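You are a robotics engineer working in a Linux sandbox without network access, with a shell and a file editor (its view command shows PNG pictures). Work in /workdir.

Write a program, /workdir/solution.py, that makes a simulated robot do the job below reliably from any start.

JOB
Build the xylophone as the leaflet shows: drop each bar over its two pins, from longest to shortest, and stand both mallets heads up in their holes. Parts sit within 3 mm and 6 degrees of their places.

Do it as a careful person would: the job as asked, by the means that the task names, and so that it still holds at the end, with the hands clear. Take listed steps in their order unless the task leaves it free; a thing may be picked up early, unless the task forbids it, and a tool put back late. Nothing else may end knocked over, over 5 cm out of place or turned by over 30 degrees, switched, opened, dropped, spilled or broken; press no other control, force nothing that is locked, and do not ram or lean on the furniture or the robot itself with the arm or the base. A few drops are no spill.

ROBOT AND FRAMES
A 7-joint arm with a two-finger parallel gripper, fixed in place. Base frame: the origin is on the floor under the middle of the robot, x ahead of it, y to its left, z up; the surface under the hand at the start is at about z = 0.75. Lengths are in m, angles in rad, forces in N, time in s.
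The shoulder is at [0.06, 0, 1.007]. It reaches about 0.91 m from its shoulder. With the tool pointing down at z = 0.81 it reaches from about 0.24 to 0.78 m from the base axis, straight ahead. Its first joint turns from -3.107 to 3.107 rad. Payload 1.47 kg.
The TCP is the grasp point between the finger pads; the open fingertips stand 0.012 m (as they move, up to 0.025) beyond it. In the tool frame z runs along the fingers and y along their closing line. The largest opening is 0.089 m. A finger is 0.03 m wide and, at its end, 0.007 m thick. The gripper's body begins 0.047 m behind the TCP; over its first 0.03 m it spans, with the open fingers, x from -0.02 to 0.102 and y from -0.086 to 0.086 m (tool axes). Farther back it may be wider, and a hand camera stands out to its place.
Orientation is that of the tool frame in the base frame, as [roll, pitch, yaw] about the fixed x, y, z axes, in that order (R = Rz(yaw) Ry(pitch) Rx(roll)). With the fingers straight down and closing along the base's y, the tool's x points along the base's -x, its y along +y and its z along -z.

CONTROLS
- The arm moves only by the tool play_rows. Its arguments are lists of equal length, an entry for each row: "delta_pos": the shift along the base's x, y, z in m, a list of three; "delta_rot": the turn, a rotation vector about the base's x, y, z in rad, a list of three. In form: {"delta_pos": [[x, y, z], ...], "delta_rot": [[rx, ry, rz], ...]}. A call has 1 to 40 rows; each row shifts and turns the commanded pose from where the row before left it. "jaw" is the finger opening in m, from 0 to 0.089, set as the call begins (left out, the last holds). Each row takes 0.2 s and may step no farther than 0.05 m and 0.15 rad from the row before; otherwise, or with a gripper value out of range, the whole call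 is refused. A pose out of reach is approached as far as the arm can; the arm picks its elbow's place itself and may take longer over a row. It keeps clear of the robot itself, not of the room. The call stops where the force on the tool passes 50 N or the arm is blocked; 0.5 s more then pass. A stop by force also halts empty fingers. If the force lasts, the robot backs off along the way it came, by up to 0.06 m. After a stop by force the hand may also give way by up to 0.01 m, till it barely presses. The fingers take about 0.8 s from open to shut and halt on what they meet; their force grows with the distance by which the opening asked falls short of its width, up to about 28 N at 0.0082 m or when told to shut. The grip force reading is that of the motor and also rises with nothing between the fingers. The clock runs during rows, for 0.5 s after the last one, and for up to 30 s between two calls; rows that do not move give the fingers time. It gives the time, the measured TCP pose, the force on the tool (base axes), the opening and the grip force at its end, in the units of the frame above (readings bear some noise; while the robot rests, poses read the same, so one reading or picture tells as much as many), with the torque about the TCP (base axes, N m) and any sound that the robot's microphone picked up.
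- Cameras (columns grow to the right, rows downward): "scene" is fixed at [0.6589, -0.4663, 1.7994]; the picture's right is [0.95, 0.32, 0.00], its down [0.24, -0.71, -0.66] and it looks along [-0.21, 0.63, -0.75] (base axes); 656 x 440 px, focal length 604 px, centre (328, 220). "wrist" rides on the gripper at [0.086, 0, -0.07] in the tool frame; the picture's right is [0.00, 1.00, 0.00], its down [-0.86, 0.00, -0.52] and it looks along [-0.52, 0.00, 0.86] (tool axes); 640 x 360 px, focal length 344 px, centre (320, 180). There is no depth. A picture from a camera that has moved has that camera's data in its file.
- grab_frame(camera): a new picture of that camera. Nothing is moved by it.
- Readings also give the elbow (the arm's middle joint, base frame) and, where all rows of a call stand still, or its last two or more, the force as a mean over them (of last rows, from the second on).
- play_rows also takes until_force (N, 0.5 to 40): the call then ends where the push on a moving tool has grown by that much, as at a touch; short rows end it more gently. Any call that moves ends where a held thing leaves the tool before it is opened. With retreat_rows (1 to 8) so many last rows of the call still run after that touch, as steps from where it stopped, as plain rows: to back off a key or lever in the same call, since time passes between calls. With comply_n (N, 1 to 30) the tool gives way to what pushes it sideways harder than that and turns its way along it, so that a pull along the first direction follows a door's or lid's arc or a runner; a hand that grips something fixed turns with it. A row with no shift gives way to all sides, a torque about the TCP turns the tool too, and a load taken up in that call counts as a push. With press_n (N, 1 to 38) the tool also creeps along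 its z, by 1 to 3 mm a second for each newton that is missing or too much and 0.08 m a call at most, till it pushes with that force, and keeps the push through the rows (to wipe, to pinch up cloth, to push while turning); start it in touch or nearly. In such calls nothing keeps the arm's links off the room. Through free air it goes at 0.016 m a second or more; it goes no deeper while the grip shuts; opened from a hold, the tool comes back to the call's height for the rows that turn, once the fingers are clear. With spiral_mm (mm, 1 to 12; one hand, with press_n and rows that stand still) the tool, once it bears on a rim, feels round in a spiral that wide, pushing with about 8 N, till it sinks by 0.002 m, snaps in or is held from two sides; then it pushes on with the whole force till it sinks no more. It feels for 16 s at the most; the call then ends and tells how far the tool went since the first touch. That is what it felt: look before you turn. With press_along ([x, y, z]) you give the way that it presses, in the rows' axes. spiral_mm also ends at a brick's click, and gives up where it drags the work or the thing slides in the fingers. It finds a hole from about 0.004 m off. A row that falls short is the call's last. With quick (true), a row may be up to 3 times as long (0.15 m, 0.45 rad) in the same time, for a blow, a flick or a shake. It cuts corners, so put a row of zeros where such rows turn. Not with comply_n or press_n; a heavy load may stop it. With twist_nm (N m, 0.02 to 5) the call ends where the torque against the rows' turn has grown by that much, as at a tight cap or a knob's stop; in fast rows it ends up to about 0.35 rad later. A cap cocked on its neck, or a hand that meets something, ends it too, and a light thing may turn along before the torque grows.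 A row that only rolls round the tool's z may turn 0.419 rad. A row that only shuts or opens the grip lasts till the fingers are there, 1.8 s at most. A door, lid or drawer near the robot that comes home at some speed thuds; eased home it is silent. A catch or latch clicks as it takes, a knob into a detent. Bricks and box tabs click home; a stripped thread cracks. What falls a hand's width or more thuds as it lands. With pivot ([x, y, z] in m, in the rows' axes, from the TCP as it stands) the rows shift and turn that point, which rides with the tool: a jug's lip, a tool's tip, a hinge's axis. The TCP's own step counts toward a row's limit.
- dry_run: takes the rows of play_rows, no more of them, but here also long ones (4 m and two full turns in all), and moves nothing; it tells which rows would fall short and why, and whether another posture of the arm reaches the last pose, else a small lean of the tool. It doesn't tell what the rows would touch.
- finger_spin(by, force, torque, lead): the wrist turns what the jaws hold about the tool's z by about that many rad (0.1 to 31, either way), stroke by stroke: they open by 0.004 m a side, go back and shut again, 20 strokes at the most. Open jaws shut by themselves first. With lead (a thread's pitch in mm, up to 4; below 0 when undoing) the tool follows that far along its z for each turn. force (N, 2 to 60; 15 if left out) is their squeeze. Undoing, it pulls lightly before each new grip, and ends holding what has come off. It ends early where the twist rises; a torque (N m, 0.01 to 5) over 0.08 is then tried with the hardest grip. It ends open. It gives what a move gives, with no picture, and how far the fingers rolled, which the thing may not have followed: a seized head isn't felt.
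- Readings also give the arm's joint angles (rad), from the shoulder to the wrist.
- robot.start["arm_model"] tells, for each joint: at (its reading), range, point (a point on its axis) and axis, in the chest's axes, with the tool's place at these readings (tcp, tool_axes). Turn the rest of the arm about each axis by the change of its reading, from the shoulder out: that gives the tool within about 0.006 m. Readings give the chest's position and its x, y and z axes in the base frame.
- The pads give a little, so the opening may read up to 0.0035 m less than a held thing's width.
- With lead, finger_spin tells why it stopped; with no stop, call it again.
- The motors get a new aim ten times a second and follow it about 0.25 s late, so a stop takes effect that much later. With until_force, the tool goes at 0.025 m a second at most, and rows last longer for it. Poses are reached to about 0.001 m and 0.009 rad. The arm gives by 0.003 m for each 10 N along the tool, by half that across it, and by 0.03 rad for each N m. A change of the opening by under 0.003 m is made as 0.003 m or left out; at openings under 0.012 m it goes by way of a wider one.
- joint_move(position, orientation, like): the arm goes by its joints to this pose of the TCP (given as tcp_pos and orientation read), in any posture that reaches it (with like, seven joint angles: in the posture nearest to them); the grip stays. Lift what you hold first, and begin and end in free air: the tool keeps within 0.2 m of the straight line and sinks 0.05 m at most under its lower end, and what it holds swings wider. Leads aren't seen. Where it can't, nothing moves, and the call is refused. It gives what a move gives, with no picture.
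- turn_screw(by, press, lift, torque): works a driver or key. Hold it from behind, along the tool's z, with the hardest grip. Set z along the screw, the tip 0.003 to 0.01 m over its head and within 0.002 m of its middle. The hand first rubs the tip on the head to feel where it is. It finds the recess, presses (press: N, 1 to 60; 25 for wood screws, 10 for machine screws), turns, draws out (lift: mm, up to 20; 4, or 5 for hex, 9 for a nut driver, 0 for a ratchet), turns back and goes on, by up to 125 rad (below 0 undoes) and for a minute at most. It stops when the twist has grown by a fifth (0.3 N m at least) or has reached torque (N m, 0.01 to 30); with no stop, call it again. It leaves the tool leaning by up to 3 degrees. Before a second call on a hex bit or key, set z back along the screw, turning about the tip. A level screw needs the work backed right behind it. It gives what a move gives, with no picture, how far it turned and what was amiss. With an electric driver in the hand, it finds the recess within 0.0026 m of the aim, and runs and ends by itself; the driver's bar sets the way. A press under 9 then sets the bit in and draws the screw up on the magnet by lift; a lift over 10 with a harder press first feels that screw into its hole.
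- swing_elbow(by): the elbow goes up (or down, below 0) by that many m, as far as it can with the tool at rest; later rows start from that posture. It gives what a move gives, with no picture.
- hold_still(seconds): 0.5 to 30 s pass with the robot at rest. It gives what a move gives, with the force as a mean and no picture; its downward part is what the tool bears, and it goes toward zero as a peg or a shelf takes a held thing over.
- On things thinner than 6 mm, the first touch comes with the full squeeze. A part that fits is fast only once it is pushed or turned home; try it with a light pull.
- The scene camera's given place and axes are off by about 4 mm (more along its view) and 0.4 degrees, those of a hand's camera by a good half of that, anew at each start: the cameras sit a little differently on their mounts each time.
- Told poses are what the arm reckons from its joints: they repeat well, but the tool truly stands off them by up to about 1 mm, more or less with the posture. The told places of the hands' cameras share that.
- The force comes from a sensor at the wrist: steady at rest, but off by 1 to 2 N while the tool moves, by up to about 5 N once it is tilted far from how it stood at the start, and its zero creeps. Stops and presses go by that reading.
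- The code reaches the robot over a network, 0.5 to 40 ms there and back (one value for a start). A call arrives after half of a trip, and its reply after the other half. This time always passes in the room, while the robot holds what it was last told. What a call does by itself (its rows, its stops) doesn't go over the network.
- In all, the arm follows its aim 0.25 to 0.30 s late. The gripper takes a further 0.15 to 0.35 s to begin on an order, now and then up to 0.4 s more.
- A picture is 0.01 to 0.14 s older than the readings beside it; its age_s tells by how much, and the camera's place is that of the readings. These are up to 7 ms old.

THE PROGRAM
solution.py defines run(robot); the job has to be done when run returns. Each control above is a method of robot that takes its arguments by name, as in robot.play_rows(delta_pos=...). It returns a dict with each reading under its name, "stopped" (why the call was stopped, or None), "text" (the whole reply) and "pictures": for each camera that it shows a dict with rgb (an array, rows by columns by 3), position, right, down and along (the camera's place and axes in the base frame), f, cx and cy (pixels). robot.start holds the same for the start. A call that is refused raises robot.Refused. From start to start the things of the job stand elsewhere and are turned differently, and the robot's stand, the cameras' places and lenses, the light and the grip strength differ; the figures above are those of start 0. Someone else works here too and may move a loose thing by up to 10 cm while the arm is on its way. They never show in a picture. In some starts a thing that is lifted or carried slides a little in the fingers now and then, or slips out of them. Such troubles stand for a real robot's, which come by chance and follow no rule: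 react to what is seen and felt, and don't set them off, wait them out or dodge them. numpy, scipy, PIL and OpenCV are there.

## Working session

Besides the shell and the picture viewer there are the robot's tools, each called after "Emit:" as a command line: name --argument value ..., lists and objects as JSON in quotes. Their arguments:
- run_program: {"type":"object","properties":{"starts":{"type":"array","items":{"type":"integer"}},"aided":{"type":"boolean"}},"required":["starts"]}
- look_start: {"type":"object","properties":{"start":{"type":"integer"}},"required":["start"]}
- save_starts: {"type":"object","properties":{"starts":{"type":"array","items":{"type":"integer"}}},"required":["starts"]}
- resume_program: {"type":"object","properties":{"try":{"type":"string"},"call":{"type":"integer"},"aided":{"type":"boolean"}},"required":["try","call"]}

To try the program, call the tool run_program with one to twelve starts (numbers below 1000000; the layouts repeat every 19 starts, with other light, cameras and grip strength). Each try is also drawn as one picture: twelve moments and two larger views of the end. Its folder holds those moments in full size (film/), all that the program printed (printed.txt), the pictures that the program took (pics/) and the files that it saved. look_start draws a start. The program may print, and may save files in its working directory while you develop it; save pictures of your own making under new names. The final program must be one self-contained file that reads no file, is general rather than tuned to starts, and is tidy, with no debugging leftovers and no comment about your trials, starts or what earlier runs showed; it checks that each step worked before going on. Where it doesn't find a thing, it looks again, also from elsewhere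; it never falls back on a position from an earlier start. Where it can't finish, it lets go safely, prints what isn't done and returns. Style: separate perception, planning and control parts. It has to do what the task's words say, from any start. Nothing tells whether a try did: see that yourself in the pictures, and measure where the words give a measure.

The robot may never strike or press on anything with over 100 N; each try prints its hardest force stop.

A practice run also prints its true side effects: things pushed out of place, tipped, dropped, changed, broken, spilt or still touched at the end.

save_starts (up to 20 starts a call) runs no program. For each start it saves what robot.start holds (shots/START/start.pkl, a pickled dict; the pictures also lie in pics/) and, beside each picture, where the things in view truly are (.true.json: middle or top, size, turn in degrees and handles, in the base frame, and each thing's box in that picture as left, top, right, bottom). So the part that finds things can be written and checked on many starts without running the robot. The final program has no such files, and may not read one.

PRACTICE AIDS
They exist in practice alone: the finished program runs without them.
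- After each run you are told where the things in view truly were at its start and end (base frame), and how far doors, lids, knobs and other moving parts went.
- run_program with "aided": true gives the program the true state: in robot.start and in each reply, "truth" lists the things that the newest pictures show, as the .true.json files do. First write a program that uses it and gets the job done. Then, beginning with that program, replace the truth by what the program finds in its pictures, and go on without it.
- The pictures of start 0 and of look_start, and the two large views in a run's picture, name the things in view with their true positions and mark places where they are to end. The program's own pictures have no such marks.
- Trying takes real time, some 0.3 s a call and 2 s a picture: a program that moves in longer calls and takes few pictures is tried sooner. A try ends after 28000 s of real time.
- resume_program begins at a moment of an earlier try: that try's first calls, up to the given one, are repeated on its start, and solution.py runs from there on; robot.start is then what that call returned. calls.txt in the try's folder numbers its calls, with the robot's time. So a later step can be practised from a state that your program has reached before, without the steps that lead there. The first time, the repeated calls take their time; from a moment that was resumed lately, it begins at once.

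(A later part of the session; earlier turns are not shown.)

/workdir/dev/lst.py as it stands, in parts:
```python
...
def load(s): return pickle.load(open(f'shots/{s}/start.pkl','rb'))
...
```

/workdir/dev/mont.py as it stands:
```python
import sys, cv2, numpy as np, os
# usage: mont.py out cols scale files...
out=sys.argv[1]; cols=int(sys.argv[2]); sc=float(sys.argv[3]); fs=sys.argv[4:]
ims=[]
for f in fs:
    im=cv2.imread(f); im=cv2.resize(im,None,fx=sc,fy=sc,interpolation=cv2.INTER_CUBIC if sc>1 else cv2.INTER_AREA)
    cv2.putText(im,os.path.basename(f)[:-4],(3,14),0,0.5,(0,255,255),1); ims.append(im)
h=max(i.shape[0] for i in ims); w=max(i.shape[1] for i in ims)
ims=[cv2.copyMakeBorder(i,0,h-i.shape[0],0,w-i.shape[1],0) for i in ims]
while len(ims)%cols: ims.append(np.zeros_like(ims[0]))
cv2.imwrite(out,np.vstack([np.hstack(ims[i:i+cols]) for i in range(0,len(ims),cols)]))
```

Emit:
run_program --starts '[0]' --aided true

```text
start 0: the program ran to its end; ended at 36 s after 31 calls; force stops 0; side effects: none; picture: runs/005_start0/film.png
truly, at the start (base frame, m): xylophone frame middle [0.311, 0.376, 0.782], turned -72.0 degrees; red bar middle [0.151, 0.646, 0.771], turned -49.0 degrees; orange bar middle [0.569, 0.206, 0.771], turned -45.0 degrees; yellow bar middle [0.081, 0.726, 0.771], turned -49.0 degrees; green bar middle [0.644, 0.131, 0.771], turned -45.0 degrees; teal bar middle [0.186, 0.606, 0.771], turned -49.0 degrees; blue bar middle [0.532, 0.244, 0.771], turned -45.0 degrees; purple bar middle [0.116, 0.686, 0.771], turned -49.0 degrees; pink bar middle [0.606, 0.169, 0.771], turned -45.0 degrees; mallet middle [0.039, 0.587, 0.774], turned 41.0 degrees; mallet middle [0.499, 0.103, 0.774], turned 45.0 degrees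; bar board middle [0.112, 0.647, 0.762], turned -49.0 degrees
truly, at the end (base frame, m): xylophone frame middle [0.311, 0.376, 0.782], turned -72.0 degrees; red bar middle [0.151, 0.646, 0.771], turned -49.0 degrees; orange bar middle [0.569, 0.206, 0.771], turned -45.0 degrees; yellow bar middle [0.081, 0.726, 0.771], turned -49.0 degrees; green bar middle [0.644, 0.131, 0.771], turned -45.0 degrees; teal bar middle [0.186, 0.606, 0.771], turned -49.0 degrees; blue bar middle [0.532, 0.244, 0.771], turned -45.0 degrees; purple bar middle [0.116, 0.686, 0.771], turned -49.0 degrees; pink bar middle [0.607, 0.169, 0.771], turned -45.0 degrees; mallet middle [0.039, 0.587, 0.774], turned 41.0 degrees; mallet middle [0.389, 0.218, 0.847], turned -59.0 degrees; bar board middle [0.568, 0.168, 0.762], turned -45.0 degrees; red plug middle [0.78, 0.156, 0.757], turned 135.0 degrees; red plug middle [0.809, 0.126, 0.757], turned 135.0 degrees; green plug middle [0.838, 0.097, 0.757], turned 135.0 degrees
go [0.5025 0.0995 0.87  ] err mm [ 0.2645 -0.4645 -0.2   ] [-1.1  0.5  0.9] None [-0.6, -0.3, 0.3] 0.0264 0.0 12.0
[0.215, 0.527, -0.309, 1.714, 0.611, 1.613, -2.66]
go [0.5025 0.0995 0.8   ] err mm [0.5645 0.4355 0.6   ] [-1.3 -0.7  2.2] None [0.3, -0.3, 1.2] 0.0264 0.1 13.0
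go [0.5025 0.0995 0.787 ] err mm [-0.0355  0.2355 -0.5   ] [-2.5 -0.9  0.9] None [-0.2, -0.3, 0.8] 0.0264 0.0 14.6
rel [0, 0, 0] 1 moved mm [-0.2 -0.1  0.1] [0. 0. 0.] 0.7866 None [-0.1, -0.3, 1.2] 0.01 27.7 16.0
rel [0, 0, 0.02] 8 moved mm [ -0.8  -0.2 159.4] [-1.7  0.3 -0.6] 0.946 None [-0.3, 0.0, 0.4] 0.01 28.2 18.1
go [0.45 0.16 0.98] err mm [0.3 0.3 0.2] [-1.7 -6.7  1.9] None [0.1, -0.4, -0.1] 0.01 28.0 21.4
[0.447, -0.169, -0.052, 2.187, -0.014, 1.119, -0.298]
go [0.3975 0.208  0.95  ] err mm [0.2438 0.9586 0.8   ] [ 1.3 -2.2 -7.9] None [-0.5, 0.1, 0.6] 0.01 27.9 24.6
[0.318, 0.04, -0.141, 2.147, 0.675, 1.447, 0.792]
go [0.3975 0.208  0.896 ] err mm [-0.4562 -0.7414  0.5   ] [-1.   0.6  0.8] None [0.1, -0.3, 0.9] 0.01 28.2 25.6
rel [0, 0, -0.0015] 40 moved mm [ -0.5   0.5 -44.7] [ 1.5  1.3 -0. ] 0.8518 stopped in row 31: the force on the tool changed by as much as was asked; the commanded pose now lies on the row's line, as far along as the tool got [-0.1, -0.1, 1.4] 0.01 28.3 32.4
rel [0, 0, 0] 1 moved mm [0. 0. 0.] [0. 0. 0.] 0.8518 None [-0.1, -0.3, 0.9] 0.0295 0.0 33.8
rel [0.004545194776720438, -0.005416752204197018, 0.0070710678118654745] 7 moved mm [ 31.7 -38.9  49.7] [-1.5 -1.3  0. ] 0.9015 None [-0.3, -0.2, 0.5] 0.03 0.0 35.7
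time_s: 35.7
tcp_pos: [0.4282, 0.1689, 0.9015]
orientation: [3.14, 0.785, -0.873]
contact_force: [-0.3, -0.2, 0.5]
torque: [-0.03, -0.06, -0.04]
grip_width: 0.03
grasp_force: 0.0
joint angles: [0.25, 0.204, -0.171, 2.082, 0.651, 1.433, 0.658]
elbow: [0.1688, 0.018, 1.284]
joints allow a turn about the tool's z of: [2.443, -3.665]
chest position: [0.0, 0.0002, 1.007]
chest axes: [[1.0, 0.0, 0.0], [0.0, 1.0, 0.0], [0.0, 0.0, 1.0]]
```

```bash
cd /workdir && P=runs/005_start0/pics; ls $P/*.png | xargs -n1 basename | tr '\n' ' '; F=($(ls $P/*wrist.png)); python3 dev/mont.py dev/m1.png 2 1 ${F[1]} ${F[4]} ${F[7]} ${F[8]} ${F[9]} ${F[10]} ${F[11]} ${F[13]};  python3 -c "
import cv2,glob
import numpy as np
f=sorted(glob.glob('$P/*scene.png'))[1:]
cv2.imwrite('dev/m2.png',cv2.resize(np.hstack([cv2.imread(x)[170:390,220:440] for x in f]),None,fx=2,fy=2,interpolation=cv2.INTER_CUBIC))"
```

```text
000_scene.png 000_wrist.png 003_wrist.png 006_wrist.png 008_wrist.png 011_wrist.png 013_wrist.png 015_wrist.png 016_scene.png 018_wrist.png 020_wrist.png 024_wrist.png 026_wrist.png 027_scene.png 030_wrist.png 031_scene.png 033_wrist.png 035_wrist.png 
```

View /workdir/dev/m1.png

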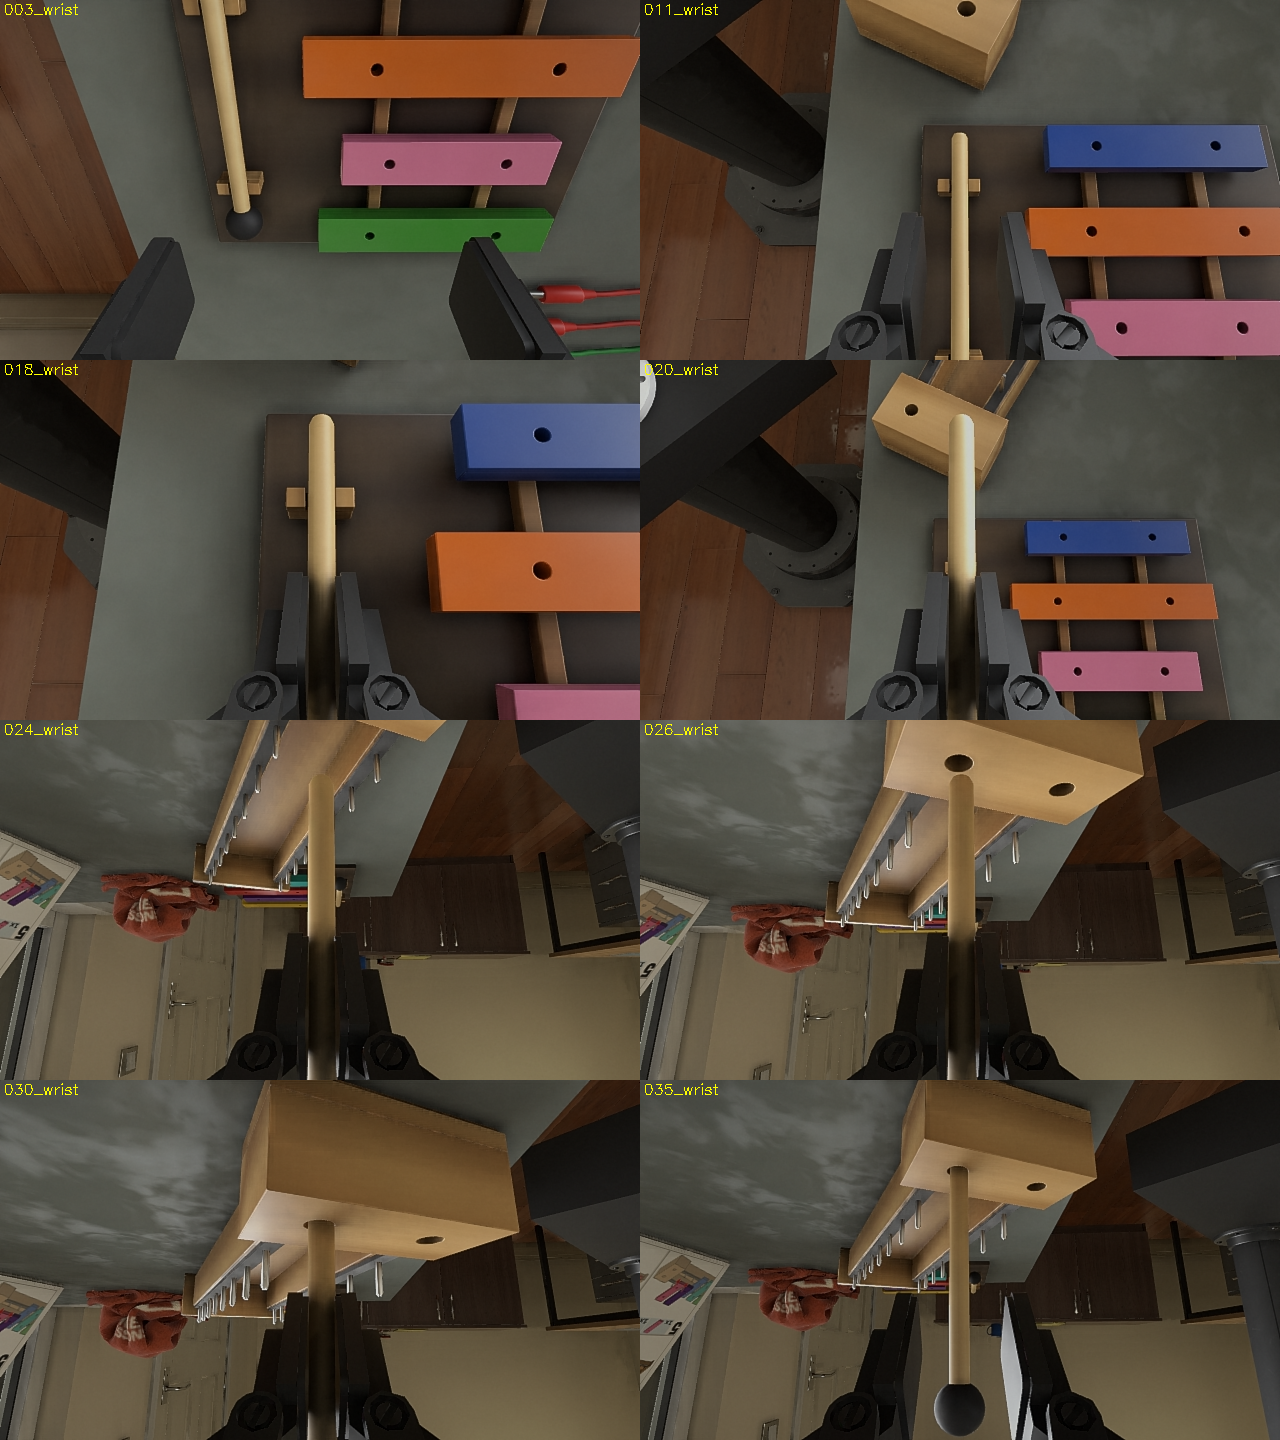

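View /workdir/dev/m2.png

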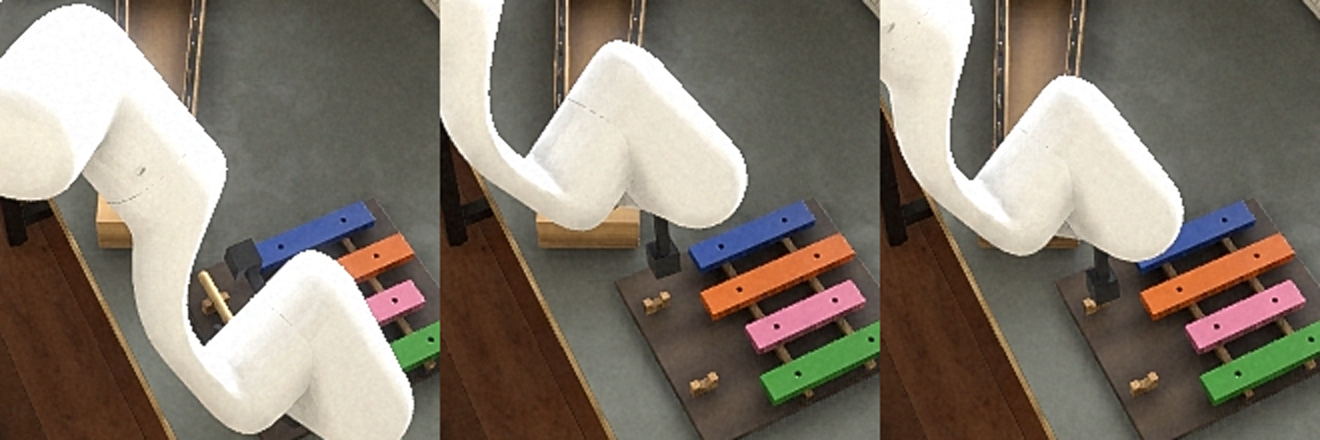

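```bash
cd /workdir
python3 dev/mont.py dev/m1.png 4 0.5 $(for s in 1 2 3 4 5 6 7 8 9 10 11 12 13 14 15 16 17 18; do echo shots/$s/pics/000_wrist.png; done)
```

```text
(no output)
```

View /workdir/dev/m1.png

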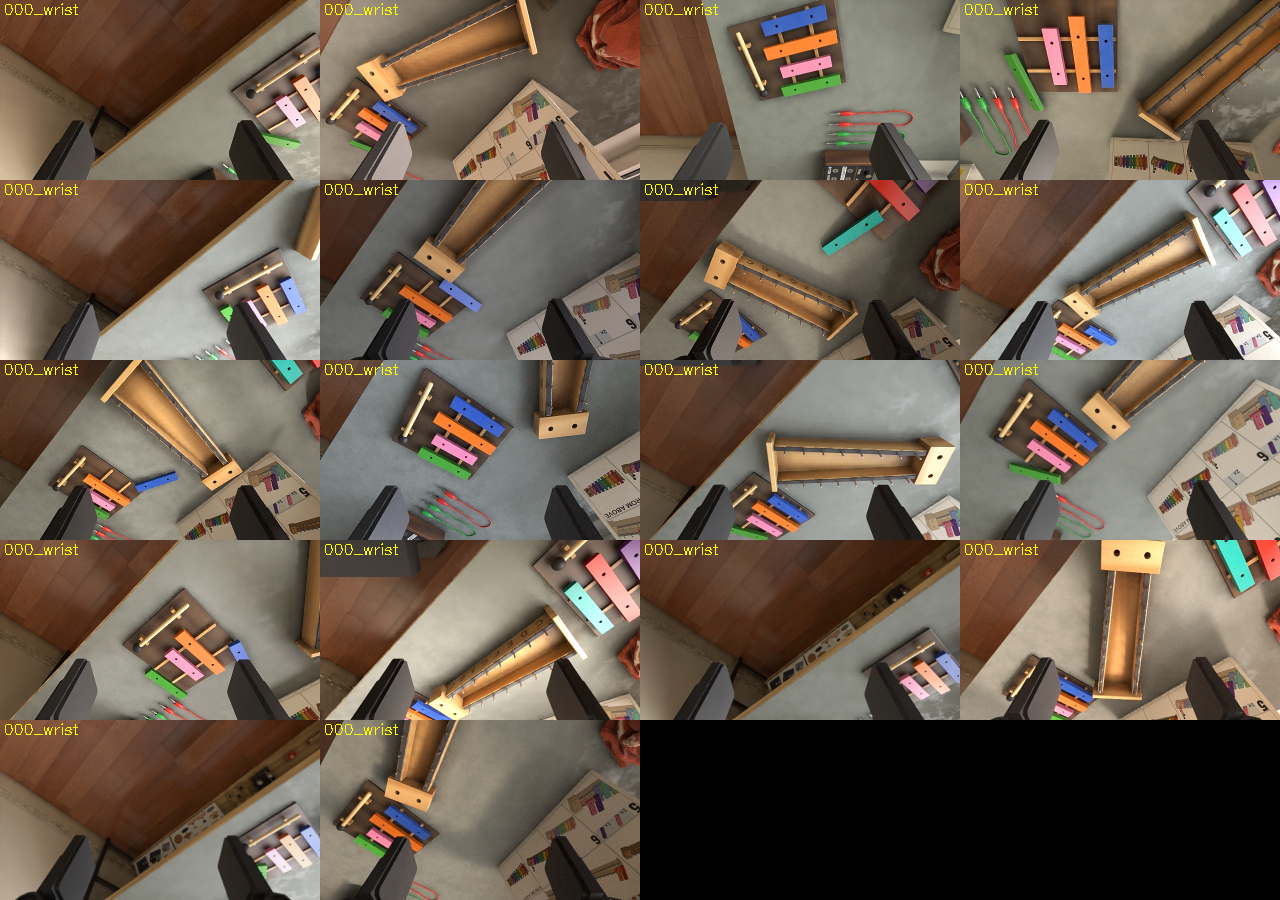

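Emit:
save_starts --starts '[19,20,21,22,23,24,25,26,27,28,29,30,31,32,33,34,35,36,37]'

```text
shots/19: start.pkl, pics/000_scene.true.json, pics/000_wrist.true.json
shots/20: start.pkl, pics/000_scene.true.json, pics/000_wrist.true.json
shots/21: start.pkl, pics/000_scene.true.json, pics/000_wrist.true.json
shots/22: start.pkl, pics/000_scene.true.json, pics/000_wrist.true.json
shots/23: start.pkl, pics/000_scene.true.json, pics/000_wrist.true.json
shots/24: start.pkl, pics/000_scene.true.json, pics/000_wrist.true.json
shots/25: start.pkl, pics/000_scene.true.json, pics/000_wrist.true.json
shots/26: start.pkl, pics/000_scene.true.json, pics/000_wrist.true.json
shots/27: start.pkl, pics/000_scene.true.json, pics/000_wrist.true.json
shots/28: start.pkl, pics/000_scene.true.json, pics/000_wrist.true.json
shots/29: start.pkl, pics/000_scene.true.json, pics/000_wrist.true.json
shots/30: start.pkl, pics/000_scene.true.json, pics/000_wrist.true.json
shots/31: start.pkl, pics/000_scene.true.json, pics/000_wrist.true.json
shots/32: start.pkl, pics/000_scene.true.json, pics/000_wrist.true.json
shots/33: start.pkl, pics/000_scene.true.json, pics/000_wrist.true.json
shots/34: start.pkl, pics/000_scene.true.json, pics/000_wrist.true.json
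shots/35: start.pkl, pics/000_scene.true.json, pics/000_wrist.true.json
shots/36: start.pkl, pics/000_scene.true.json, pics/000_wrist.true.json
shots/37: start.pkl, pics/000_scene.true.json, pics/000_wrist.true.json
```

```bash
cd /workdir && ls . dev runs
cat > dev/col.py <<'E'
import pickle, json, numpy as np, cv2
res={}
same=0
for s in range(38):
    d=pickle.load(open(f'shots/{s}/start.pkl','rb'))
    if s>=19:
        a={t['name']:t['centre'] for t in json.load(open(f'shots/{s}/pics/000_scene.true.json'))['things'] if t['name'].endswith(' bar')}
        b={t['name']:t['centre'] for t in json.load(open(f'shots/{s-19}/pics/000_scene.true.json'))['things'] if t['name'].endswith(' bar')}
        same+= a==b
    for cam in ('scene','wrist'):
        p=d['pictures'][cam]; C=np.column_stack([p['right'],p['down'],p['along']])
        hsv=cv2.cvtColor(p['rgb'].astype(np.float32)/255,cv2.COLOR_RGB2HSV)
        for t in json.load(open(f'shots/{s}/pics/000_{cam}.true.json'))['things']:
            n=t['name']
            if 'box' not in t: continue
            X=np.array(t['centre'])
            if n.endswith(' bar'): X[2]+=0.006
            elif n=='mallet': X[2]+=0.003
            elif n=='xylophone frame':
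                y=np.radians(t['yaw']); X=X+0.172*np.array([np.cos(y),np.sin(y),0]); X[2]=0.798
            else: continue
            q=(X-p['position'])@C; u,v=q[:2]/q[2]*p['f']+[p['cx'],p['cy']]
            if not(2<u<hsv.shape[1]-2 and 2<v<hsv.shape[0]-2): continue
            if cam=='wrist' and v>230 and (70<u<200 or 440<u<580): continue
            res.setdefault((n,cam),[]).append(hsv[int(v),int(u)])
print('same layouts',same)
for k in sorted(res):
    a=np.array(res[k]); h=a[:,0].copy()
    if k[0] in('red bar','pink bar'): h=(h+180)%360-180
    print(k,len(a),'H',np.percentile(h,[0,10,50,90,100]).round(),'S',np.percentile(a[:,1],[0,10,50,100]).round(2),'V',np.percentile(a[:,2],[0,50,100]).round(2))
E
python3 dev/col.py
```

```text
.:
dev
pics
runs
shots
solution.py
start0

dev:
d0.npy
d1.npy
lst.py
m1.png
m2.png
meas.py
meas2.py
meas3.py
meas4.py
mont.py
sheet.py
sheet_scene_0.png
sheet_scene_12.png
sheet_scene_18.png
sheet_scene_6.png
sheet_wrist_0.png
sheet_wrist_12.png
sheet_wrist_18.png
sheet_wrist_6.png

runs:
002_start1
003_start0
004_start0
005_start0
same layouts 18
('blue bar', 'scene') 38 H [219. 222. 224. 229. 291.] S [0.26 0.32 0.6  0.72] V [0.12 0.77 1.  ]
('blue bar', 'wrist') 34 H [221. 222. 224. 229. 233.] S [0.24 0.31 0.65 0.71] V [0.43 0.79 1.  ]
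('green bar', 'scene') 38 H [ 46. 104. 109. 115. 121.] S [0.13 0.31 0.54 0.71] V [0.32 0.64 0.92]
('green bar', 'wrist') 15 H [102. 106. 110. 115. 116.] S [0.42 0.54 0.61 0.67] V [0.51 0.6  0.75]
('mallet', 'scene') 76 H [ 17.  30.  36.  60. 315.] S [0.07 0.17 0.39 1.  ] V [0.14 0.69 1.  ]
('mallet', 'wrist') 22 H [33. 34. 37. 50. 60.] S [0.1  0.29 0.43 0.5 ] V [0.6 0.9 1. ]
('orange bar', 'scene') 38 H [ 0. 17. 24. 28. 29.] S [0.34 0.42 0.71 1.  ] V [0.22 0.95 1.  ]
('orange bar', 'wrist') 29 H [18. 20. 25. 29. 34.] S [0.15 0.41 0.76 0.84] V [0.63 0.98 1.  ]
('pink bar', 'scene') 38 H [-59. -38. -22. -15.  -4.] S [0.13 0.18 0.36 0.65] V [0.28 0.95 1.  ]
('pink bar', 'wrist') 20 H [-45. -29. -22. -15. -13.] S [0.14 0.3  0.39 0.46] V [0.81 0.97 1.  ]
('purple bar', 'scene') 38 H [  8. 273. 279. 290. 302.] S [0.23 0.39 0.52 1.  ] V [0.09 0.56 0.79]
('purple bar', 'wrist') 1 H [286. 286. 286. 286. 286.] S [0.16 0.16 0.16 0.16] V [0.71 0.71 0.71]
('red bar', 'scene') 38 H [-40.   1.   3.   5.   6.] S [0.31 0.5  0.73 0.91] V [0.16 0.82 1.  ]
('red bar', 'wrist') 7 H [-11.  -4.   3.   6.   8.] S [0.17 0.24 0.48 0.74] V [0.4 0.9 1. ]
('teal bar', 'scene') 38 H [  4. 168. 175. 179. 183.] S [0.16 0.28 0.66 0.89] V [0.07 0.71 0.99]
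('teal bar', 'wrist') 10 H [170. 171. 175. 179. 180.] S [0.24 0.26 0.47 0.7 ] V [0.38 0.85 1.  ]
('xylophone frame', 'scene') 38 H [27. 29. 34. 47. 60.] S [0.11 0.24 0.41 0.55] V [0.66 0.95 1.  ]
('xylophone frame', 'wrist') 18 H [30. 30. 34. 56. 58.] S [0.17 0.24 0.46 0.55] V [0.75 0.94 1.  ]
('yellow bar', 'scene') 38 H [25. 42. 45. 51. 57.] S [0.19 0.66 0.78 1.  ] V [0.15 0.83 1.  ]
```

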